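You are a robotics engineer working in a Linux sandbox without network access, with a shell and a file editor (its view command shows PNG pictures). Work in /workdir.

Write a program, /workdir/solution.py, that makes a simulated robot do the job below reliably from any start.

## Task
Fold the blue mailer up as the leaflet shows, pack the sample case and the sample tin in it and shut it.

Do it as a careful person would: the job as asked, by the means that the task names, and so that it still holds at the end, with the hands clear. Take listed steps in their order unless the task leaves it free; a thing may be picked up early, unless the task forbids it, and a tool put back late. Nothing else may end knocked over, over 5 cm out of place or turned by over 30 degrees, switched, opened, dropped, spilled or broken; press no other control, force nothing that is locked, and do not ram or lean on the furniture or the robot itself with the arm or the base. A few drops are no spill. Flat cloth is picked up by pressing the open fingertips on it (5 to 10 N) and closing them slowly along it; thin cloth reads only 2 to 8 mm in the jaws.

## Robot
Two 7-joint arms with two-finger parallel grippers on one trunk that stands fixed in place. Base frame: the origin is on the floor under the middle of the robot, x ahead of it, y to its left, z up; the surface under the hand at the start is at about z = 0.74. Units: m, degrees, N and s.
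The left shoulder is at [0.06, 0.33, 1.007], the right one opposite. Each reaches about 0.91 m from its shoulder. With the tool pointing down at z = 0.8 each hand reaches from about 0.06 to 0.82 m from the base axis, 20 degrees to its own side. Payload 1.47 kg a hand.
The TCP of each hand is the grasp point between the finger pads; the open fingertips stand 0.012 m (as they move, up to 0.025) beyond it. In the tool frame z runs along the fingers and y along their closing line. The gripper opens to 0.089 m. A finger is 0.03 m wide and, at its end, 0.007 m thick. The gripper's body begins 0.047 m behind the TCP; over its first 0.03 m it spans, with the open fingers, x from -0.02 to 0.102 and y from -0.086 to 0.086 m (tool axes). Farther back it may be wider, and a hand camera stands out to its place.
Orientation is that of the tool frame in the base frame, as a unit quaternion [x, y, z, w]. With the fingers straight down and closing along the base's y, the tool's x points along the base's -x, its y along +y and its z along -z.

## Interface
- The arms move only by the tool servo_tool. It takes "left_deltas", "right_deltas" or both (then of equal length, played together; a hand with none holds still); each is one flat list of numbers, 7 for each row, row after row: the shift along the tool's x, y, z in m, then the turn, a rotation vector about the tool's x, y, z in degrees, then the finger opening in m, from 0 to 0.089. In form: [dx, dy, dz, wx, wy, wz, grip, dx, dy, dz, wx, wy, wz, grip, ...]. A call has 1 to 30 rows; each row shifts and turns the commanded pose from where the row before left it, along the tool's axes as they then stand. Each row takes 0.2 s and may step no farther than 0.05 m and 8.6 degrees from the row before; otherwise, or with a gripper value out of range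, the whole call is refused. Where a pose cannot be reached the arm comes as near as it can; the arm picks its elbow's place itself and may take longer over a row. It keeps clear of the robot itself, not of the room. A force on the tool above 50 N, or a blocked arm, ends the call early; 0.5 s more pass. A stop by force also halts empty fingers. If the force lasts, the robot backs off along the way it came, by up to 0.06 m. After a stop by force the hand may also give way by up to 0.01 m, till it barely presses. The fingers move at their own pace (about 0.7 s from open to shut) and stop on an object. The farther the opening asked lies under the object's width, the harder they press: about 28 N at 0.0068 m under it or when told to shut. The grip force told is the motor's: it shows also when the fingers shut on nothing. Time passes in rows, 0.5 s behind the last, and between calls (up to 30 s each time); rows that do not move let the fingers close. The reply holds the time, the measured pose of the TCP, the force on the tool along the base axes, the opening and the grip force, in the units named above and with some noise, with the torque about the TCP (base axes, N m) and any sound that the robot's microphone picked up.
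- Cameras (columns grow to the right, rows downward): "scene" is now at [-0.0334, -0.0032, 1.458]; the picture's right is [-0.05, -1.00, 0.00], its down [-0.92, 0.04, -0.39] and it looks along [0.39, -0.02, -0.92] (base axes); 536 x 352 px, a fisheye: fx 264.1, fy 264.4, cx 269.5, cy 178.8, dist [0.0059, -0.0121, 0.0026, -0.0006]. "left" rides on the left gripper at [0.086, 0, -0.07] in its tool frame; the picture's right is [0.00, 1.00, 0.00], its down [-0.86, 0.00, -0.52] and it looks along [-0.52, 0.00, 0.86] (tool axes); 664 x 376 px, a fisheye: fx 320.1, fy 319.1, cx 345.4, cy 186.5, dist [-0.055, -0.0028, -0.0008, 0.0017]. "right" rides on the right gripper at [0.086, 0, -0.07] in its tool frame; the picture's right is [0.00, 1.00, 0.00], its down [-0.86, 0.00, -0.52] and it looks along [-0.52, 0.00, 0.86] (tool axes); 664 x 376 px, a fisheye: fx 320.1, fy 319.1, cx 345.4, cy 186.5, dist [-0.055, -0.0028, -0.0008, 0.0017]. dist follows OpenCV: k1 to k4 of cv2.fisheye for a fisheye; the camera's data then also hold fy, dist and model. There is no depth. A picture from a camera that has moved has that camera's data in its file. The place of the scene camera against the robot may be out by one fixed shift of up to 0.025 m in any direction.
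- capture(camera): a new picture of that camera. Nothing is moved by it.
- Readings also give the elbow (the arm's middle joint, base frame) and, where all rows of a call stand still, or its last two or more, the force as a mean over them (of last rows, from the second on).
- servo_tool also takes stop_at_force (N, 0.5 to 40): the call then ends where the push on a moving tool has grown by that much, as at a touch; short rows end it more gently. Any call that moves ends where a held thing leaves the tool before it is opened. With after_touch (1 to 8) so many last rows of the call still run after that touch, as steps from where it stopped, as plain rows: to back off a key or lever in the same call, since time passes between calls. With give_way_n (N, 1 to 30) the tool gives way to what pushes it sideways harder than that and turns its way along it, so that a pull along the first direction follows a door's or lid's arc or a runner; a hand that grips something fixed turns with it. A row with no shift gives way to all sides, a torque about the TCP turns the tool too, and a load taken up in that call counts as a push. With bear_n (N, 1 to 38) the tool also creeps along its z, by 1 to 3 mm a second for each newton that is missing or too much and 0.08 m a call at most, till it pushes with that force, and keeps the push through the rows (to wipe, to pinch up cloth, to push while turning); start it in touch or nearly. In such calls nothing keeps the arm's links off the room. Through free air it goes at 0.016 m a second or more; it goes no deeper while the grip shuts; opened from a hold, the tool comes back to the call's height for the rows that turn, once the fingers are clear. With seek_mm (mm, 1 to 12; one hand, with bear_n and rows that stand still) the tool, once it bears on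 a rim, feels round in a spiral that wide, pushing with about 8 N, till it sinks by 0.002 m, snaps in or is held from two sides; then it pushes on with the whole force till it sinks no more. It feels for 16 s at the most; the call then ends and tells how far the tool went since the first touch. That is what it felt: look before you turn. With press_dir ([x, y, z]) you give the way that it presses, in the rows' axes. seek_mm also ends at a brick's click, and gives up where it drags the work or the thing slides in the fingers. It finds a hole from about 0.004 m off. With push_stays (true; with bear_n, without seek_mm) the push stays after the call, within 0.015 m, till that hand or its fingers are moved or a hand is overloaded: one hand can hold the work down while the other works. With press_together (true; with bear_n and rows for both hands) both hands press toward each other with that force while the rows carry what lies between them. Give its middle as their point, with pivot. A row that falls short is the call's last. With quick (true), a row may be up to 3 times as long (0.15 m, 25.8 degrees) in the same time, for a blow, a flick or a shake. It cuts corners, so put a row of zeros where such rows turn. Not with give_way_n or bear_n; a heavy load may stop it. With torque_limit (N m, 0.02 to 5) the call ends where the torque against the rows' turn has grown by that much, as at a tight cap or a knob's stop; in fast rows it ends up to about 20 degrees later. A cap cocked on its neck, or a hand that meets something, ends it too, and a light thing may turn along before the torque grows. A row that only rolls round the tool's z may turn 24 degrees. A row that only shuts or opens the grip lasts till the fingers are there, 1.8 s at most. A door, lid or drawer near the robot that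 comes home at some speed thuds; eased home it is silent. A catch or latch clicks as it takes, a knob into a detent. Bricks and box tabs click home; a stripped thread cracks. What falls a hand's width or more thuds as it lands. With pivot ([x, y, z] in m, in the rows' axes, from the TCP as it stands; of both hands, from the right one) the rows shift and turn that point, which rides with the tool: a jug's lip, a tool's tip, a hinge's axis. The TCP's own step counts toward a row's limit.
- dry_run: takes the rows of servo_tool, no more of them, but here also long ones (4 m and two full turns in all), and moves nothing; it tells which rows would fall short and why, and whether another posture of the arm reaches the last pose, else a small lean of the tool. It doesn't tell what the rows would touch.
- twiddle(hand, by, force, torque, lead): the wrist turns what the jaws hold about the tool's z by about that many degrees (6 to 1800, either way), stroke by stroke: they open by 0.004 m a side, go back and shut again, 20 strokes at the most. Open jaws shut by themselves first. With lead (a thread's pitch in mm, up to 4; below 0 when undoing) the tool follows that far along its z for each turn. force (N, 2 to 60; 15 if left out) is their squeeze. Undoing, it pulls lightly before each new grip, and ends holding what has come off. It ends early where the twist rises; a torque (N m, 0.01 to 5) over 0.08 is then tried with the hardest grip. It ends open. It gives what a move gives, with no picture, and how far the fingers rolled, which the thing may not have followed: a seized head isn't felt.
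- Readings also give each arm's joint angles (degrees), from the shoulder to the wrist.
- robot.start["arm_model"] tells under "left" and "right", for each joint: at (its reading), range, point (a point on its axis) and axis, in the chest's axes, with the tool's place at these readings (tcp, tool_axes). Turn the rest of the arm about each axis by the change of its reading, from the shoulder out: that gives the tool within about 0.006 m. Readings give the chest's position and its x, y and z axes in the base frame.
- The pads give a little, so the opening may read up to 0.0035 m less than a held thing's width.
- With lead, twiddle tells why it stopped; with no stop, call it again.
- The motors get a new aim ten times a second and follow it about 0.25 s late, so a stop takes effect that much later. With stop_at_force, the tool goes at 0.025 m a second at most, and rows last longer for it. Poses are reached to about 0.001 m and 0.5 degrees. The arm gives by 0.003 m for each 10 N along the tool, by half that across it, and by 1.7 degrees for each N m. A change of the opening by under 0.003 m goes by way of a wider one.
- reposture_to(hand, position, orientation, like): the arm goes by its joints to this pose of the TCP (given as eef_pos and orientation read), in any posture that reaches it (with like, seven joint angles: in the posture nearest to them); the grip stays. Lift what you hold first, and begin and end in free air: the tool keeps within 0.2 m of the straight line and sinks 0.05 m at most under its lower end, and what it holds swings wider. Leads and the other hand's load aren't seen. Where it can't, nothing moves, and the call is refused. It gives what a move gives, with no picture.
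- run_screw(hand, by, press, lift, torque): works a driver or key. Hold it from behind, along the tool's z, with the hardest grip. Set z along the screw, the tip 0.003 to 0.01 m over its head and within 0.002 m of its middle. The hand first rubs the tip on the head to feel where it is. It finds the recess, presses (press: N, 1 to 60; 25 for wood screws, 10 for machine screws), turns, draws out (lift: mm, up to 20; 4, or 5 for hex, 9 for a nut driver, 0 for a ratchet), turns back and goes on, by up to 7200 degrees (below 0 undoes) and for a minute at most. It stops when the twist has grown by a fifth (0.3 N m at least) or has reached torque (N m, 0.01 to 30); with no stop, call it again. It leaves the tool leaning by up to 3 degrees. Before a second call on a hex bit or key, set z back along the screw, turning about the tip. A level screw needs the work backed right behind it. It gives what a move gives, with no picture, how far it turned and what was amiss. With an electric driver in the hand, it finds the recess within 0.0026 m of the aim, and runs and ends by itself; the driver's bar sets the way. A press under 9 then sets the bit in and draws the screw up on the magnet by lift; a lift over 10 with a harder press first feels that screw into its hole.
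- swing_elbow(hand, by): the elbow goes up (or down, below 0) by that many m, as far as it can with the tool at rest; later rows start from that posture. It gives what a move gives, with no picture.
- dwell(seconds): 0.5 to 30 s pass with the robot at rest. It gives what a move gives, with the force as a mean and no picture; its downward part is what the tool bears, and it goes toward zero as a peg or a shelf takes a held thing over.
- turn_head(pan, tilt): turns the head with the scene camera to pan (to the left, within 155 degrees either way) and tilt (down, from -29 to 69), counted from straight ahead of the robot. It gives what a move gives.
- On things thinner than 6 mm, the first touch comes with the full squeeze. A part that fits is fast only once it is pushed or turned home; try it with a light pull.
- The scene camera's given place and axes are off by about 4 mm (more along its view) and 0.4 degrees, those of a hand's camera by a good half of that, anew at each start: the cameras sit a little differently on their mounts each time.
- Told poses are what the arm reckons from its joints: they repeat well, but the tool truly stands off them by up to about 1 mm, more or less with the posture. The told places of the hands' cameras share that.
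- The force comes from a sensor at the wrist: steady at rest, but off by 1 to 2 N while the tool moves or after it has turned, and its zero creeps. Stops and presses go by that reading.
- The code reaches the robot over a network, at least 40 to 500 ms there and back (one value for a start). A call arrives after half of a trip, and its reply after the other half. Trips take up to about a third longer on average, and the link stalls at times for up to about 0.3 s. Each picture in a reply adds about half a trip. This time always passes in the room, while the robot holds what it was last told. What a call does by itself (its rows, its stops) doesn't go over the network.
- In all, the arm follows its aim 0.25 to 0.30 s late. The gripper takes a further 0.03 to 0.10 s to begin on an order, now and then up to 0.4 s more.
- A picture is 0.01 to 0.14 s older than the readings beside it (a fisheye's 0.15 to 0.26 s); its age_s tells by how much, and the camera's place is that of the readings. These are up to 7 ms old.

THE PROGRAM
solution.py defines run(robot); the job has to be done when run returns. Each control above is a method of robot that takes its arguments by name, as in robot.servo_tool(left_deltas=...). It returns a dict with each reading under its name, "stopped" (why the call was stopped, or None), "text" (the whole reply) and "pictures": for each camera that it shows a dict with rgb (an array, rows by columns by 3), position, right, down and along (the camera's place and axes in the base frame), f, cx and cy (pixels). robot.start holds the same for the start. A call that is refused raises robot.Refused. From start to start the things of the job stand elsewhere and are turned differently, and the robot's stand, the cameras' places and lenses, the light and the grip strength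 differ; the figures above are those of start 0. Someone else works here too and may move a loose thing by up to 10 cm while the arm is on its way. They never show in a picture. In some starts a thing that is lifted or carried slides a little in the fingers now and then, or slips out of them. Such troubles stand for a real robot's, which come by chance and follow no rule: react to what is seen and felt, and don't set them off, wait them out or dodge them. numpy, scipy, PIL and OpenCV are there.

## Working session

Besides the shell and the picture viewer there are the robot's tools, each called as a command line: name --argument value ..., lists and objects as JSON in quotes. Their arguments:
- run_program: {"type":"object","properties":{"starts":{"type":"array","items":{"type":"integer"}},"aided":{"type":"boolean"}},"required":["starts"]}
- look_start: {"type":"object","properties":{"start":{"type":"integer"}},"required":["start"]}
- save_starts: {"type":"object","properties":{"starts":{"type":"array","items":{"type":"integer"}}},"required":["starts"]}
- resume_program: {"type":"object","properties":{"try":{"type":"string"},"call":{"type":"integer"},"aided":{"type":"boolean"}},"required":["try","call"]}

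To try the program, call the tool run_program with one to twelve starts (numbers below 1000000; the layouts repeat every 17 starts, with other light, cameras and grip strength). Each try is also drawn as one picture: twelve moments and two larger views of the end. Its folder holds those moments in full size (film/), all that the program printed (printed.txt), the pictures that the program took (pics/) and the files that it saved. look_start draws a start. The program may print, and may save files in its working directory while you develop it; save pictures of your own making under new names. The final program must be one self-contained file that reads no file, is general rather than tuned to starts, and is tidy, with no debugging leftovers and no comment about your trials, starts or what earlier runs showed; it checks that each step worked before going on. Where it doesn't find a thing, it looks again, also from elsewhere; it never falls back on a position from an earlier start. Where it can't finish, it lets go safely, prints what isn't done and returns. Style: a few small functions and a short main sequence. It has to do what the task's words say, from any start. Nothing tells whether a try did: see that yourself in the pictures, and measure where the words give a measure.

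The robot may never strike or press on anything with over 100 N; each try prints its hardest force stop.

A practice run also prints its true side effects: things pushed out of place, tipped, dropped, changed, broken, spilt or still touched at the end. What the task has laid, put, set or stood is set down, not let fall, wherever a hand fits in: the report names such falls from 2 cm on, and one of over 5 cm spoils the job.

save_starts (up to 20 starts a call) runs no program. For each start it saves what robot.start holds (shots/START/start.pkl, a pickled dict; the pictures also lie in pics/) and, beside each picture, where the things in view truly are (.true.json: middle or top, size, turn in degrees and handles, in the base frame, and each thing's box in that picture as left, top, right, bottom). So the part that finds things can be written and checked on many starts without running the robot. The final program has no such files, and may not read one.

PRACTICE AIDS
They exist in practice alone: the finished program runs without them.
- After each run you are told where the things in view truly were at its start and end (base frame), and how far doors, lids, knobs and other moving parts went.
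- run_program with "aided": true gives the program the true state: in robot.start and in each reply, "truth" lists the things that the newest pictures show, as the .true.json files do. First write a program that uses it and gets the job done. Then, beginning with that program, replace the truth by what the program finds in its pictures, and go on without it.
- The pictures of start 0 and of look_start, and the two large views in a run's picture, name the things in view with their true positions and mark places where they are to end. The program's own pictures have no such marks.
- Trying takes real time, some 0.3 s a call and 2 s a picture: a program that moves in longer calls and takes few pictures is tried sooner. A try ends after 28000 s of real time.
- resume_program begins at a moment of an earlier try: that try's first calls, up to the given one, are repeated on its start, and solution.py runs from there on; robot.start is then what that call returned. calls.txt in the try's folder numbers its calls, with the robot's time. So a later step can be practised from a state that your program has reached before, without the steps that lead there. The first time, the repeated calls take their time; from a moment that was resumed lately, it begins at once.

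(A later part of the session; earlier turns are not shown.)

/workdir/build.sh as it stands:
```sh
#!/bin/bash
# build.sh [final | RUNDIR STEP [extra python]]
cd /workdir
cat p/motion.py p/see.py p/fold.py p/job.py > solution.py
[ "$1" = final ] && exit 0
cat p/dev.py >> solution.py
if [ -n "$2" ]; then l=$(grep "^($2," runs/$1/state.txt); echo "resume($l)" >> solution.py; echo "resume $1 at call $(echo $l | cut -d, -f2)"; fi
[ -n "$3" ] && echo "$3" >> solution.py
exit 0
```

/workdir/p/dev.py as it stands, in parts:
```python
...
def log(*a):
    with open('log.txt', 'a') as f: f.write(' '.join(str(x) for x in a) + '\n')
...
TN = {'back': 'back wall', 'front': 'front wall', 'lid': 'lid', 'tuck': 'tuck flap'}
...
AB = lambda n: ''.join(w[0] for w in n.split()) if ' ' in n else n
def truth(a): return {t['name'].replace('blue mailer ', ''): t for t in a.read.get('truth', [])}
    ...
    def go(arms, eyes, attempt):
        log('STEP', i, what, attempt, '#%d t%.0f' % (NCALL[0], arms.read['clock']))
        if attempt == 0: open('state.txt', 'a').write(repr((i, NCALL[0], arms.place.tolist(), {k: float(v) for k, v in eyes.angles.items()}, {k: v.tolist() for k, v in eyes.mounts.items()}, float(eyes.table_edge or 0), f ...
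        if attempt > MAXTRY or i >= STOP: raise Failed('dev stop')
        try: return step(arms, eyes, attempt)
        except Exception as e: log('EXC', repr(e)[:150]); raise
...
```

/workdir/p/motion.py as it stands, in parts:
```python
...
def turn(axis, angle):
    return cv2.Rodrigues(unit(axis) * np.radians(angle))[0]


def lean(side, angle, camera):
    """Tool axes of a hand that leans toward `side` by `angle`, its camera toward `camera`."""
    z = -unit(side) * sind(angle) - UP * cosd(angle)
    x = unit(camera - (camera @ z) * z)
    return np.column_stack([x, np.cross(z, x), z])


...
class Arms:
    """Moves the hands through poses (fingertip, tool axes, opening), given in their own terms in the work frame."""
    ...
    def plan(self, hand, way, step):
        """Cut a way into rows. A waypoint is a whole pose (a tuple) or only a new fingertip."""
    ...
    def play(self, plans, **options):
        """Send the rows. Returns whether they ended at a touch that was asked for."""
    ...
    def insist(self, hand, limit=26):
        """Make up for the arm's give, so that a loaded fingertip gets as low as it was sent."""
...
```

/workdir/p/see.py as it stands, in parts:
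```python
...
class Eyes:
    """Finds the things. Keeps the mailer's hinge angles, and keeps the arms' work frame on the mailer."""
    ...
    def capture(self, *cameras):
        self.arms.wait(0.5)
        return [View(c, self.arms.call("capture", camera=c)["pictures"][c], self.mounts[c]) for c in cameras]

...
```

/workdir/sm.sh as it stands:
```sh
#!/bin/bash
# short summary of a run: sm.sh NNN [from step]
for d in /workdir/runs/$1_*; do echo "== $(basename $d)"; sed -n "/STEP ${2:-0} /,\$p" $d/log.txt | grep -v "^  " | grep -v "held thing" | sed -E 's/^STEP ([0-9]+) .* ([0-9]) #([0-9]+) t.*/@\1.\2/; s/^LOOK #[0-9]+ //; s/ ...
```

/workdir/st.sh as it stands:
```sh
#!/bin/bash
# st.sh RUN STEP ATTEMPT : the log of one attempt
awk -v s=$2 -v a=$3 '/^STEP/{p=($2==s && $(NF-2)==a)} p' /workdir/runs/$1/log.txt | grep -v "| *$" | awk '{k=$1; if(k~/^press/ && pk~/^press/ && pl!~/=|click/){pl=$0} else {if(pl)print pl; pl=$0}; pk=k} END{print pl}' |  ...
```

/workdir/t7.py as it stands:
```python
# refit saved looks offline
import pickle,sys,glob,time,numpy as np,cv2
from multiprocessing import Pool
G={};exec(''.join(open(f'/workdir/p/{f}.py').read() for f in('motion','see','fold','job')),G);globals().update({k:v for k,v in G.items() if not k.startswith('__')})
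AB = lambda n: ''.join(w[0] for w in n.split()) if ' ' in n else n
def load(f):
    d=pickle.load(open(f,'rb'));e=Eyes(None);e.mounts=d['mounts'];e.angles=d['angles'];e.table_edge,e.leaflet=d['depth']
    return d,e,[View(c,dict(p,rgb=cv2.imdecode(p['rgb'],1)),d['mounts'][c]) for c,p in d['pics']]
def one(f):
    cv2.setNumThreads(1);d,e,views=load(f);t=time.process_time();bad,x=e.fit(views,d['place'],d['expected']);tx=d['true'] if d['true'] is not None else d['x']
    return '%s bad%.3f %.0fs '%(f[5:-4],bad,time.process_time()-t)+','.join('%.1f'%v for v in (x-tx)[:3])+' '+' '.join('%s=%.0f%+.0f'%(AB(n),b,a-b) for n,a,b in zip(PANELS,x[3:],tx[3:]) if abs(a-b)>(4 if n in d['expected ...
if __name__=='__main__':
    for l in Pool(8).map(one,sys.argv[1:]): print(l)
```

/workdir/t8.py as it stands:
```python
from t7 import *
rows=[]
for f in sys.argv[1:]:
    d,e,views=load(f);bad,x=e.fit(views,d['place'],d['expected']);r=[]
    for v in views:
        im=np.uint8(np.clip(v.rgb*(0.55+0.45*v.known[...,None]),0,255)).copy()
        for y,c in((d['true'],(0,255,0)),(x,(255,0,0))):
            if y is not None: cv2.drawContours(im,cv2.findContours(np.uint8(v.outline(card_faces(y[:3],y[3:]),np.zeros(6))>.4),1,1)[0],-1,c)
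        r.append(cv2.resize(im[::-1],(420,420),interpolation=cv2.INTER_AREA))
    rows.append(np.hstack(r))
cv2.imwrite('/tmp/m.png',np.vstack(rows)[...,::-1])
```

```bash
cd /workdir && ./st.sh 035_start0 16 0 | grep -v pin_; ./st.sh 035_start3 16 0| grep -v pin_;  ./st.sh 035_start0 17 0| grep -v pin_; ./st.sh 035_start7 16 0| grep -v pin_;./st.sh 035_start7 17 0| grep -v pin_; ./st.sh 035_start3 17 0| grep -v pin_
```

```text
STEP 16 fold in the left wing 0 #359
press #368 R 20,-16,5 F2,-1,22 g0 | 1,-0,0 
fold_flap_in #371 L 108,124,101 F-0,1,-0 g0 R 20,-16,5 F2,-1,22 g0 | 1,-0,0 
fold_flap_in #372 L 116,49,102 F1,2,-0 g15 R 20,-16,5 F2,-1,22 g0 | 1,-0,0 back=89 lw=45 
fold_flap_in #373 L 87,38,101 F5,2,-0 g38 R 21,-16,5 F2,-0,22 g0 | 2,0,-1 lw=89 
fold_flap_in #374 L 74,42,99 F1,1,-1 g26 R 23,-14,6 F2,-0,3 g0 | 9,4,-5 lw=94 
! 374 fold_flap_in stopped in row 4 (left hand): the held thing left the tool; the commanded pose is now the 
take_stock #375 L 73,41,100 F0,0,-1 g26 R 23,-14,5 F3,0,2 g0 | 10,4,-5 
fold_flap_in #376 L 55,50,103 F1,-0,-1 g10 R 23,-14,5 F5,3,24 g0 | 10,3,-6 lw=124 
fold_flap_in #377 L 55,50,103 F1,-0,0 g10 R 23,-14,5 F5,3,24 g0 | 10,3,-6 
fold_flap_in #378 L 154,36,122 F-0,0,-0 g34 R 23,-15,5 F5,2,24 g0 | 10,3,-6 lw=71 
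stand_back #379 |  lid=-29 
LOOK #385 13,523,-6 bad0.001 2s lid=-26 lw=71 ERR -0.1,-0.7,0.2 lt-5 li+4
STEP 16 fold in the left wing 0 #398
press #406 R 20,-17,5 F3,-3,22 g0 | 0,-2,-0 
fold_flap_in #409 L 107,125,101 F0,-0,0 g0 R 20,-17,5 F1,-1,20 g0 | 0,-2,-0 
fold_flap_in #410 L 115,48,101 F2,2,-1 g16 R 20,-17,5 F1,-1,20 g0 | 0,-2,-0 back=91 lid=-10 lw=39 
fold_flap_in #411 L 86,39,101 F7,2,2 g38 R 20,-16,5 F2,-1,21 g0 | 1,-2,-0 lid=-8 lw=94 
fold_flap_in #412 L 64,55,100 F11,4,1 g12 R 26,-12,5 F8,3,21 g0 | 13,5,-9 lid=13 lw=126 
fold_flap_in #413 L 63,55,101 F10,3,0 g12 R 26,-13,5 F9,2,22 g0 | 13,5,-10 lw=133 
fold_flap_in #414 L 155,37,121 F0,-0,0 g34 R 25,-14,5 F8,1,22 g0 | 12,4,-9 lid=4 lw=74 
LOOK #420 13,528,-9 bad0.005 2s lid=3 lw=61 ERR 1.2,1.1,0.5 lw-14 li+4 rt-7 ri+4
STEP 17 fold in the right wing 0 #408
press #417 L 19,-18,4 F1,-1,22 g0 | 1,1,0 
fold_flap_in #420 L 19,-17,4 F1,-1,22 g0 R 107,125,102 F1,-1,1 g0 | 1,1,0 
fold_flap_in #421 L 19,-17,4 F1,-1,22 g0 R 115,49,101 F2,1,-0 g15 | 1,1,0 rw=45 
fold_flap_in #422 L 20,-17,4 F2,0,21 g0 R 87,40,101 F7,0,1 g40 | 0,2,1 back=90 rw=92 
fold_flap_in #423 L 25,-13,4 F8,4,22 g0 R 64,56,100 F10,2,-0 g10 | -13,11,12 rw=106 
fold_flap_in #424 L 25,-14,4 F8,3,22 g0 R 63,55,100 F10,3,-1 g10 | -13,10,12 rw=108 
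fold_flap_in #425 L 25,-14,4 F7,3,23 g0 R 156,38,122 F1,-1,0 g34 | -13,10,12 rw=62 
stand_back #426 |  lid=-4 
LOOK #431 2,530,6 bad0.016 2s back=93 lid=-7 rw=56 ERR 0.2,-0.6,-0.6 lt-5 rw-6
STEP 16 fold in the left wing 0 #385
press #396 R 20,-18,5 F1,-1,23 g0 | -0,-2,-0 
fold_flap_in #399 L 107,124,103 F1,0,-1 g0 R 20,-18,5 F0,-1,22 g0 | -0,-2,-0 
fold_flap_in #400 L 115,48,102 F2,1,-0 g15 R 20,-18,5 F0,-1,23 g0 | -0,-2,-0 back=91 lid=-10 lw=42 
fold_flap_in #401 L 85,38,103 F5,2,-1 g37 R 20,-18,5 F1,-2,24 g0 | 0,-2,-1 lid=-5 lw=96 
fold_flap_in #402 L 55,51,102 F3,1,-1 g14 R 20,-18,5 F1,-1,23 g0 | 0,-2,-1 lw=162 
fold_flap_in #403 L 54,51,103 F-0,0,-1 g9 R 20,-18,5 F1,-1,23 g0 | 0,-2,-1 lw=169 
fold_flap_in #404 L 155,37,122 F0,-0,-0 g35 R 20,-18,5 F1,-1,23 g0 | 0,-2,-1 lid=-15 lw=100 
LOOK #410 3,517,-1 bad0.003 2s lid=-15 lw=97 ERR 1.1,0.4,-0.1 lt-4 li+4 rt-4 ri+4
STEP 17 fold in the right wing 0 #410
press #420 L 19,-16,5 F0,0,22 g0 | -1,-0,0 
fold_flap_in #423 L 19,-16,5 F0,-0,22 g0 R 108,124,103 F1,-1,1 g0 | -1,-0,0 
fold_flap_in #424 L 19,-16,5 F0,-0,23 g0 R 115,48,103 F1,1,-0 g16 | -1,-0,0 lid=-4 rw=40 
fold_flap_in #425 L 19,-16,5 F0,0,23 g0 R 83,36,103 F1,0,1 g43 | -1,-0,0 lid=-3 rw=98 
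fold_flap_in #426 L 19,-16,5 F-0,1,22 g0 R 57,51,103 F2,1,0 g11 | -1,-0,0 rw=163 
fold_flap_in #427 L 19,-16,5 F0,-0,23 g0 R 56,50,103 F2,1,1 g10 | -1,-0,0 rw=166 
fold_flap_in #428 L 19,-16,5 F0,-0,22 g0 R 155,36,123 F-0,-1,1 g34 | -1,-0,0 lid=-13 rw=97 
LOOK #434 2,517,-1 bad0.006 2s lid=-10 rw=94 ERR 0.7,1.2,0.2 lt-4 li+4 rt-4 ri+4
STEP 17 fold in the right wing 0 #443
press #452 L 19,-18,5 F1,-3,22 g0 | -1,-0,-1 
fold_flap_in #455 L 19,-18,5 F1,-3,22 g0 R 108,124,101 F0,2,-2 g0 | -1,-0,-1 
fold_flap_in #456 L 18,-18,5 F2,-2,22 g0 R 115,47,102 F0,2,-2 g16 | -1,-0,-1 lid=4 rw=31 
fold_flap_in #457 L 18,-18,5 F1,-3,22 g0 R 82,36,102 F2,1,-1 g38 | -1,-0,-1 lid=7 rw=102 
fold_flap_in #458 L 18,-18,5 F1,-3,22 g0 R 55,51,102 F-1,1,-2 g10 | -1,0,-0 lid=-3 rw=167 
fold_flap_in #459 L 18,-18,5 F1,-3,22 g0 R 55,51,102 F-1,1,-1 g10 | -1,0,-1 
fold_flap_in #460 L 18,-18,5 F1,-2,22 g0 R 155,37,121 F-0,2,-2 g35 | -1,0,-1 rw=98 
LOOK #466 12,527,-9 bad0.013 1s lid=1 rw=96 ERR 0.5,0.1,0.9 rt-7 ri+4
```

```bash
cd /workdir && ./st.sh 035_start3 19 0 | grep -v "stand_b"; ./st.sh 035_start3 19 1| grep -v "stand_b\|stops so";  ./st.sh 035_start0 19 0| grep -v "stand_b";./st.sh 035_start0 19 1| grep -v "stand_b"; ./st.sh 035_start7 22 0;./st.sh 035_start7 22 1; ./st.sh 035_start0 22 0
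```

```text
STEP 19 pack the case 0 #486
match case left 0.46 465,621,3
match case right 0.88 479,621,9
match case right 0.88 482,622,9
pack #496 R 289,47,19 F0,0,0 g45 | -1,-2,-0 
pack #497 R 76,5,94 F-1,-0,0 g35 | -1,-2,-0 thud
! 497 pack stopped in row 26 (right hand): the held thing left the tool; the commanded pose is now th
take_stock #498 R 77,5,94 F0,0,0 g35 | -1,-2,-0 
pack #499 R 31,5,95 F0,0,0 g35 | -1,-2,-0 
EXC Blocked('the sample slipped out of the fingers')
LOOK #505 12,528,-9 bad0.005 1s  ERR 0.3,2.3,0.1 rt-7 ri+4
STEP 19 pack the case 1 #505
match case left 0.01 165,535,63
match case right 0.89 153,513,81
! 510 pick_up stopped in row 8 (right hand): the force on the tool passed its limit at 50 N (the reading
EXC Blocked('stopped in row 8 (right hand): the force on the tool passed its limit at 50 N (the readings are from after the stop); the commanded pose 
LOOK #516 11,527,-9 bad0.004 1s  ERR 0.7,2.0,0.1 rt-7
STEP 19 pack the case 0 #478
capture #482 | 1,-2,-0 lid=-34 
match case left 0.52 469,619,51
match case right 0.90 479,621,54
match case right 0.89 480,620,54
pack #488 R 398,23,20 F-1,-0,-0 g35 | 1,-2,-0 
! 488 pack stopped in row 16 (right hand): the held thing left the tool; the commanded pose is now th
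take_stock #489 R 398,24,21 F-0,-0,0 g35 | 1,-2,-0 
pack #490 R 190,4,95 F3,0,-0 g35 | 1,-2,-0 
pack #491 R 31,5,96 F3,1,-0 g35 | 1,-2,-0 
EXC Blocked('the sample slipped out of the fingers')
LOOK #498 -3,538,5 bad0.006 1s  ERR -1.1,0.7,0.1 lt-7
STEP 19 pack the case 1 #498
match case left 0.55 407,605,99
match case right 0.90 417,607,105
match case right 0.90 418,608,105
pack #508 R 217,5,46 F3,0,-1 g45 | 1,-1,-0 
pack #509 R 32,5,95 F3,0,-1 g45 | -9,2,3 
set_down #510 R 31,5,21 F0,0,0 g45 | -9,2,3 
set_down #511 R 31,4,13 F-0,-0,-0 g45 | -6,3,3 
take_stock #512 R 31,4,13 F-0,-0,-0 g45 | -6,3,3 
open_jaws #513 R 31,4,13 F-1,-0,3 g52 | -5,3,2 
set_down #514 R 31,4,102 F0,0,-0 g52 | -4,3,3 
LOOK #520 -9,543,8 bad0.006 2s  ERR -1.1,1.7,-0.1 back+4 lt-7
match case left 0.42 33,543,93
match case right 0.72 25,545,93
STEP 22 shut the lid 0 #525
pin_side #526 L 100,1,79 F-0,-0,0 g0 | -1,0,0 
pin_side #527 L 100,1,67 F0,-0,0 g0 | -1,0,0 
press #532 L 98,1,63 F5,-3,18 g0 | -1,1,0 
tuck_lid_in #535 L 97,2,63 F4,-3,18 g0 R -1,-17,155 F1,0,-0 g55 | -1,1,0 
tuck_lid_in #536 L 97,2,63 F3,-2,17 g0 R -0,-14,76 F1,-2,2 g64 | -1,1,0 lid=66 tuck=110 
tuck_lid_in #537 L 97,2,63 F3,-2,18 g0 R -0,-28,79 F2,5,7 g82 | -1,1,0 lid=80 tuck=99 lw=99 
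tuck_lid_in #538 L 97,2,63 F3,-2,18 g0 R -0,-29,78 F2,4,6 g82 | -0,1,0 
tuck_lid_in #539 L 97,2,63 F3,-2,17 g0 R -0,-35,94 F1,0,-0 g80 | -0,1,0 
LOOK #544 8,514,1 bad0.000 2s lid=79 tuck=97
STEP 22 shut the lid 1 #544
tuck_lid_in #554 L 97,2,63 F3,-1,17 g0 R -1,-33,54 F1,-1,2 g56 |  front=88 lid=92 tuck=88 
LOOK #565 9,514,1 bad0.000 1s lid=89 tuck=91
STEP 22 shut the lid 0 #568
pin_side #569 L 100,-0,78 F1,-0,-0 g0 | -0,2,0 
pin_side #570 L 100,-0,67 F-0,-0,-0 g0 | -0,2,0 
press #576 L 97,0,62 F4,-2,18 g0 | 1,3,-0 
tuck_lid_in #579 L 96,0,62 F4,-2,18 g0 R -0,-18,154 F-2,-1,0 g55 | 1,3,-0 
tuck_lid_in #580 L 96,1,62 F3,-1,19 g0 R 0,-15,77 F-2,1,3 g66 | 1,3,-0 lid=64 tuck=104 
tuck_lid_in #581 L 96,1,62 F3,-1,18 g0 R 0,-33,74 F-1,0,4 g80 | 1,2,-0 lid=91 tuck=88 
tuck_lid_in #582 L 96,1,63 F3,-1,18 g0 R -0,-33,73 F-1,1,3 g80 | 1,2,-0 
tuck_lid_in #583 L 96,1,63 F3,-1,18 g0 R 0,-34,93 F-2,-0,0 g80 | 1,2,-0 
LOOK #588 -4,539,7 bad0.000 2s lid=91 tuck=91
```

```bash
cd /workdir
cat > /tmp/x.py <<'E'
def run(robot):
    arms = Arms(robot); eyes = Eyes(arms); hand='left'
    def outer(u, z, tilt, opening):
        axes = turn(U, 20 * (1 - tilt / 70)) @ lean(U, tilt, V)
        return np.array([u, 0, z]) - axes[:, 1] * opening / 2, axes, opening
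    arms.go(hand, outer(235, 120, 55, 0), outer(230, 75, 55, 0))
    arms.go(hand, outer(165, 70, 55, 0), step=12)
    rows = arms.plan(hand, [outer(*w) for w in ((135, 80, 55, 0), (115, 65, 50, 30), (105, 52, 45, 50), (101, 50, 35, 50), (95, 50, 0, 50), (95, 35, 0, 48), (95, 26, 0, 40))], 6)
    for i in range(0, len(rows), 2):
        arms.play({hand: rows[i:i+2]}); T=truth(arms); log('   ', {AB(n): T[TN[n]]['now'] for n in ('back','front','lid','left wing','left back ear','left front ear') if TN[n] in T})
        if i in (10,14,18): eyes.capture('left','right')
E
./build.sh 035_start5 15 "$(cat /tmp/x.py)"
```

```text
resume 035_start5 at call  321
```

resume_program --try "035_start5" --call 331 --aided true

```text
start 5: the program ran to its end; ended at 712 s after 27 calls; force stops 0; side effects: sample mailer right roll is still touched; sample mailer left side is still touched; sample mailer left inner is still touched; picture: runs/036_start5/film.png
truly, at the start (base frame, m): blue mailer middle [0.574, -0.057, 0.741], turned -73.0 degrees; sample case middle [0.767, -0.424, 0.749], turned -123.0 degrees; blue mailer inside top [0.578, -0.056, 0.743], turned -73.0 degrees; sample tin middle [0.767, 0.364, 0.749], turned -154.0 degrees
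truly, at the end (base frame, m): blue mailer middle [0.554, -0.002, 0.741], turned -88.0 degrees; sample case middle [0.62, -0.48, 0.749], turned -123.0 degrees; blue mailer inside top [0.558, -0.002, 0.743], turned -88.0 degrees; blue mailer left inner wall middle [0.551, 0.072, 0.786], turned to 128.8 degrees (shut 90.0, open 0.0); blue mailer left outer wall middle [0.551, 0.092, 0.773], turned to 89.1 degrees (shut 90.0, open 0.0); blue mailer right wall top middle [0.557, -0.092, 0.804], turned to 93.6 degrees (shut 90.0, open 0.0); blue mailer left wall top middle [0.551, 0.092, 0.808], turned to 15.8 degrees (shut 90.0, open 0.0); blue mailer left back ear middle [0.582, 0.088, 0.772], turned to 92.0 degrees (shut 90.0, open 0.0); blue mailer right outer wall middle [0.557, -0.095, 0.773], turned to 89.5 degrees (shut 90.0, open 0.0); blue mailer right inner wall middle [0.557, -0.088, 0.773], turned to 85.7 degrees (shut 90.0, open 0.0); blue mailer right back ear middle [0.588, -0.091, 0.772], turned to 89.5 degrees (shut 90.0, open 0.0); blue mailer right front ear middle [0.526, -0.093, 0.772], turned to 89.5 degrees (shut 90.0, open 0.0); blue mailer right lid wing middle [0.638, -0.103, 0.851], turned to 18.0 degrees (shut 90.0, open 0.0); blue mailer front wall middle [0.499, -0.004, 0.773], turned to 88.1 degrees (shut 90.0, open 0.0); blue mailer back wall middle [0.609, 0.0, 0.773], turned to 88.8 degrees (shut 90.0, open 0.0); blue mailer left lid wing middle [0.632, 0.105, 0.85], turned to 15.3 degrees (shut 90.0, open 0.0)
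truly, parts that move: blue mailer right front ear turns from 90 (shut) to 0 (open) degrees: -0 at the start, -68.3 to 154.1 on the way, 89.5 at the end; blue mailer right inner wall turns from 90 (shut) to 0 (open) degrees: 0 at the start, 0 to 106.6 on the way, 85.7 at the end; blue mailer right wall top turns from 90 (shut) to 0 (open) degrees: 0 at the start, 0 to 99.2 on the way, 93.6 at the end; blue mailer right outer wall turns from 90 (shut) to 0 (open) degrees: -0 at the start, -0 to 90.4 on the way, 89.5 at the end; blue mailer left inner wall turns from 90 (shut) to 0 (open) degrees: 0 at the start, 0 to 128.8 on the way, 128.8 at the end; blue mailer left wall top turns from 90 (shut) to 0 (open) degrees: 0 at the start, 0 to 21.1 on the way, 15.8 at the end; blue mailer front wall turns from 90 (shut) to 0 (open) degrees: -0 at the start, -0 to 158 on the way, 88.1 at the end; blue mailer left back ear turns from 90 (shut) to 0 (open) degrees: 0 at the start, -68.2 to 157.7 on the way, 92 at the end
```

```bash
cd /workdir; sed -E 's/ R [^|]*\|/ |/; s/^ *run:[0-9]+//' runs/036_start5/log.txt | tr -d "'" | paste - - | cut -c1-200
```

```text
 #322 t686 L 230,-0,74 F0,1,0 g0 | -2,-1,-0 lt=1 li=24 rw=18 rt=94 ri=86 	 #323 t688 L 165,-1,69 F1,0,0 g0 | -2,-1,-0 lfe=92 
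 #324 t689 L 155,-1,73 F1,1,0 g0 | -2,-1,-0 lo=48 	    {lw: 15.3, lbe: 92.1, lfe: 91.8}
 #325 t690 L 145,-1,76 F1,0,0 g0 | -2,-1,-0 lo=54 	    {lw: 15.3, lbe: 92.1, lfe: 91.8}
 #326 t691 L 135,-0,80 F1,0,0 g0 | -2,-1,-0 lo=61 	    {lw: 15.3, lbe: 92.1, lfe: 91.8}
 #327 t693 L 123,-1,78 F1,1,0 g12 | -2,-1,-0 lo=71 	    {lw: 15.3, lbe: 92.1, lfe: 91.8}
 #328 t694 L 112,-2,76 F1,0,1 g24 | -2,-1,-0 lo=81 lt=3 li=26 	    {lw: 15.3, lbe: 92.1, lfe: 91.8}
 #329 t695 L 102,-2,75 F1,1,0 g35 | -2,-1,-0 lo=90 	    {lw: 15.3, lbe: 92.1, lfe: 91.8}
 #333 t698 L 93,-2,71 F3,1,1 g45 | -2,-1,-0 lt=10 li=40 	    {back: 88.8, front: 88.1, lid: -35.5, lw: 15.3, lbe: 92.1}
 #334 t699 L 86,-3,66 F3,0,2 g50 | -2,-1,-0 lt=18 li=54 	    {back: 88.8, front: 88.1, lid: -35.5, lw: 15.3, lbe: 92.1}
 #338 t701 L 78,-4,61 F1,-0,2 g50 | -2,-1,-0 lt=21 li=70 	    {back: 88.8, front: 88.1, lw: 15.3, lbe: 92.1}
 #339 t702 L 76,-2,57 F0,-1,1 g50 | -2,-1,-0 li=85 	    {back: 88.8, front: 88.1, lw: 15.3, lbe: 92.1}
 #343 t705 L 72,-1,52 F1,-1,1 g50 | -2,-1,-0 lt=18 li=98 	    {front: 88.1, lw: 15.3, lbe: 92.1}
 #344 t707 L 71,-0,45 F2,-0,2 g50 | -2,-1,0 li=106 	    {back: 88.8, front: 88.1, lbe: 92.1}
 #345 t708 L 72,-0,40 F0,0,0 g52 | -1,-2,-0 lt=16 li=114 	! 345 run stopped in row 2 (left hand): the held thing left the tool; the commanded pose is now the 
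  take_stock:219 #346 t709 L 73,0,39 F1,-0,1 g48 | -1,-1,-0 li=116 	 #347 t710 L 72,1,35 F1,-0,1 g48 | -1,-1,-0 li=117 
    {back: 88.8, front: 88.1, lbe: 92.1}	 #348 t712 L 75,0,26 F0,0,1 g40 | 0,-1,-0 li=129 
    {back: 88.8, front: 88.1, lbe: 92.0}	
```

```bash
cd /workdir && cat p/motion.py
```

```text
"""Fold the blue mailer, pack the sample case and the sample tin in it and shut it.

Lengths are in mm and angles in degrees. In the room's frame u points to the robot's right, v ahead and z up from
the table. The mailer's frame lies in the middle of its base, with v toward the lid.
"""
import re
from contextlib import contextmanager, suppress
from functools import partial

import cv2
import numpy as np
from scipy.optimize import least_squares
from scipy.spatial.transform import Rotation as Rot

HANDS = ("left", "right")
OTHER = {"left": "right", "right": "left"}
SIGN = {"left": -1, "right": 1}
U, V, UP = np.eye(3)
ROOM_AXES = np.array([[0.0, 1, 0], [-1, 0, 0], [0, 0, 1]])
ROOM_ORIGIN = np.array([0, 0, 0.74])
SHOULDER = np.array([330.0, 60, 267])
WIDE = 89


class Failed(Exception):
    """A step could not be finished."""


class Blocked(Failed):
    """A hand did not meet what it was meant to meet."""


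class OutOfReach(Blocked):
    """An arm could not follow."""


# ---------------------------------------------------------------- geometry

def sind(a):
    return np.sin(np.radians(a))


def cosd(a):
    return np.cos(np.radians(a))


def wrap(a, period=360):
    return (a + period / 2) % period - period / 2


def heading(v):
    return np.degrees(np.arctan2(v[1], v[0]))


def toward(a):
    return np.array([cosd(a), sind(a), 0])


def unit(v):
    return np.asarray(v, float) / np.linalg.norm(v)


def turn(axis, angle):
    return cv2.Rodrigues(unit(axis) * np.radians(angle))[0]


def lean(side, angle, camera):
    """Tool axes of a hand that leans toward `side` by `angle`, its camera toward `camera`."""
    z = -unit(side) * sind(angle) - UP * cosd(angle)
    x = unit(camera - (camera @ z) * z)
    return np.column_stack([x, np.cross(z, x), z])


def upright(camera):
    return lean(U, 0, camera)


def tip_length(opening):
    """How far the fingertips stand beyond the TCP."""
    return np.sqrt(55 ** 2 - (opening / 2 - 9) ** 2) - 30


def own(hand, tip, axes, opening):
    """Mirror a pose for the left hand: in a hand's own terms +u is always its own side."""
    flip = np.diag([SIGN[hand], 1, 1])
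    return flip @ tip, flip @ axes @ np.diag([1, SIGN[hand], 1]), opening


def pad_at(point, axes, opening):
    """Pose with the tip of the lower finger's pad at `point`."""
    return point + axes[:, 1] * np.sign(axes[2, 1]) * opening / 2, axes, opening


def touch(point, normal, axes):
    """Pose in which the shut fingers just touch a surface at `point`."""
    x, y, z = normal @ axes
    return point + normal * (15 * abs(x) + max(6.5 * abs(y), 13 * abs(y) + 10 * z)), axes, 0


def on_flap(hinge, flat, folded, radius, angle, axes, gap=0):
    """Pose with the shut fingers on the outside of a flap that has turned from `flat` toward `folded`."""
    normal = flat * sind(angle) - folded * cosd(angle)
    return touch(hinge + radius * (flat * cosd(angle) + folded * sind(angle)) + (1.5 + gap) * normal, normal, axes)


# ---------------------------------------------------------------- moving the hands

class Arms:
    """Moves the hands through poses (fingertip, tool axes, opening), given in their own terms in the work frame."""

    def __init__(self, robot):
        self.robot = robot
        self.read = dict(robot.start)
        self.clicks = 0
        self.aim = {h: (*self.measured(h), min(WIDE, max(0, self.opening(h)))) for h in HANDS}
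        self.work_at((0, 0, 0))

    def work_at(self, place):
        """Put the work frame at a place (u, v, turn) in the room."""
        self.place = np.array(place, float)
        self.origin = ROOM_ORIGIN + ROOM_AXES[:, :2] @ self.place[:2] / 1000
        self.axes = ROOM_AXES @ turn(UP, place[2])

    @contextmanager
    def frame(self, place):
        """Work in another frame for a while."""
        before = self.place
        self.work_at(place)
        try:
            yield
        finally:
            self.work_at(before)

    def call(self, name, **arguments):
        reply = getattr(self.robot, name)(**arguments)
        self.clicks += str(reply.get("heard")).count("click")
        self.read.update(reply)
        return reply

    def measured(self, hand):
        return np.array(self.read[hand + "_eef_pos"]), Rot.from_quat(self.read[hand + "_orientation"]).as_matrix()

    def opening(self, hand):
        return self.read[hand + "_opening"] * 1000

    def force(self, hand):
        return self.axes.T @ self.read[hand + "_force"] * [SIGN[hand], 1, 1]

    def to_base(self, hand, pose):
        tip, axes, opening = own(hand, *pose)
        return self.origin + self.axes @ (tip - axes[:, 2] * tip_length(opening)) / 1000, self.axes @ axes, opening

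    def from_base(self, hand, tcp, axes, opening):
        tip = (tcp - self.origin) * 1000 + axes[:, 2] * tip_length(opening)
        return own(hand, self.axes.T @ tip, self.axes.T @ axes, opening)

    def pose(self, hand):
        """The commanded pose."""
        return self.from_base(hand, *self.aim[hand])

    def tip(self, hand):
        """The measured fingertip."""
        return self.from_base(hand, *self.measured(hand), self.opening(hand))[0]

    def attitude(self, hand, tip, axes):
        """Lean (two numbers) and roll of the tool, the roll unwrapped round the middle of the wrist's range."""
        across = np.cross(-UP, axes[:, 2]) + 1e-12
        angle = np.degrees(np.arctan2(np.linalg.norm(across), -axes[2, 2]))
        u, v, yaw = self.place * [SIGN[hand], 1, SIGN[hand]]
        away = heading(turn(UP, yaw) @ tip + [u, v, 0] - SHOULDER) - yaw
        return np.array([*unit(across)[:2] * angle, away + wrap(heading(turn(across, -angle) @ axes[:, 0]) - away)])

    def plan(self, hand, way, step):
        """Cut a way into rows. A waypoint is a whole pose (a tuple) or only a new fingertip."""
        last, rows = self.pose(hand), []
        for point in way:
            pose = point if isinstance(point, tuple) else (point, *last[1:])
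            a, b = (np.r_[p[0], self.attitude(hand, *p[:2]), p[2]] for p in (last, pose))
            need = np.linalg.norm((b - a)[:3]) / step, np.linalg.norm((b - a)[3:6]) / 6.8, abs(b - a)[6] / 23, 1
            for c in np.linspace(a, b, int(np.ceil(max(need))) + 1)[1:]:
                axes = Rot.from_rotvec([c[3], c[4], 0], degrees=True).as_matrix() @ upright(toward(c[5]))
                rows.append(self.to_base(hand, (c[:3], axes, c[6])))
            last = pose
        return rows

    def deltas(self, hand, rows):
        out = []
        for (p, r, _), (q, s, opening) in zip([self.aim[hand]] + rows, rows):
            out += [*r.T @ (q - p), *Rot.from_matrix(r.T @ s).as_rotvec(degrees=True), np.clip(opening, 0, WIDE) / 1000]
        return [float(x) for x in out]

    def play(self, plans, **options):
        """Send the rows. Returns whether they ended at a touch that was asked for."""
        while any(plans.values()):
            count = max(map(len, plans.values()))
            plans = {h: rows + rows[-1:] * (count - len(rows)) for h, rows in plans.items()}
            rows = {h + "_deltas": self.deltas(h, rows[:30]) for h, rows in plans.items()}
            stopped = self.call("servo_tool", **rows, **options)["stopped"]
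            self.aim.update({h: rows[:30][-1] for h, rows in plans.items()})
            if not stopped and "out of reach" in self.read["text"]:
                self.take_stock(plans)
                raise OutOfReach("a pose is out of reach")
            if not stopped:
                plans = {h: rows[30:] for h, rows in plans.items()}
                continue
            meant = dict(self.aim)
            self.take_stock(HANDS)
            if "as was asked" in stopped:
                return True
            if "held thing" not in stopped:
                raise Blocked(stopped)
            for h in HANDS:
                rest = plans[h][int(re.search(r"row (\d+)", stopped)[1]) - 1:] if h in plans else [meant[h]]
                plans[h] = self.plan(h, [self.from_base(h, *rest[0])], 4) + rest[1:]
        return False

    def take_stock(self, hands):
        """After a call has ended early, the rows go on from where the hands have come to rest."""
        self.wait(0.5)
        self.aim.update({h: (*self.measured(h), self.aim[h][2]) for h in hands})

    def go(self, hand, *way, step=40, **options):
        return self.play({hand: self.plan(hand, way, step)}, **options)

    def go_each(self, ways, step=40, **options):
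        return self.play({h: self.plan(h, way, step) for h, way in ways.items()}, **options)

    def go_both(self, *way, step=40, **options):
        return self.go_each({h: way for h in HANDS}, step, **options)

    def wait(self, seconds):
        self.call("dwell", seconds=seconds)

    def insist(self, hand, limit=26):
        """Make up for the arm's give, so that a loaded fingertip gets as low as it was sent."""
        goal = self.pose(hand)[0][2]
        for _ in range(4):
            lag = self.tip(hand)[2] - goal
            if lag < 1 or np.linalg.norm(self.force(hand)) > limit:
                break
            self.go(hand, self.pose(hand)[0] - lag * UP, step=4)

    def press(self, hand, newtons=24, slant=0, depth=22):
        """Lower the hand till it presses down with about this force, slanting inward by `slant`."""
        floor = self.pose(hand)[0][2] - depth
        for _ in range(12):
            excess = self.force(hand) - newtons * (UP * cosd(slant) + U * sind(slant))
            if abs(excess[2]) < 2.5 and np.linalg.norm(excess) < 5 or self.pose(hand)[0][2] < floor:
                break
            self.go(hand, self.pose(hand)[0] + np.clip(excess / [2.5, 2.5, 3.5], -5, 5), step=2.5)
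        if self.force(hand)[2] < newtons / 2:
            raise Blocked("the hand found nothing to press on")

    def forward(self, hand, joints):
        model = self.read["arm_model"][hand]
        axes, origin = np.eye(3), np.array(self.read["chest position"])
        for point, axis, angle in zip(np.array(model["point"]), model["axis"], joints - model["at"]):
            joint = turn(axis, angle)
            origin, axes = origin + axes @ (point - joint @ point), axes @ joint
        return axes @ model["tcp"] + origin, axes @ np.transpose(model["tool_axes"])

    def elbow_up(self, hand, tip, axes):
        """Go to a pose in the posture with the elbow up and the joints near the middle of their ranges."""
        tcp, axes, opening = self.to_base(hand, (tip, axes, self.aim[hand][2]))
        neutral = np.array([30.0, 20, 0, 100, 0, 50, 0])

        def miss(joints):
            p, r = self.forward(hand, joints)
            return np.r_[p - tcp, 0.3 * Rot.from_matrix(axes.T @ r).as_rotvec(),
                         1e-4 * np.radians(joints - neutral) * [3, 3, 20, 3, 10, 3, 1]]

        posture = least_squares(miss, neutral, max_nfev=40).x
        if abs(posture - self.read[hand + "_joint angles"]).max() > 10:
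            self.call("reposture_to", hand=hand, position=tcp.tolist(), like=posture.tolist(),
                      orientation=Rot.from_matrix(axes).as_quat().tolist())
            self.aim[hand] = (*self.measured(hand), opening)
```

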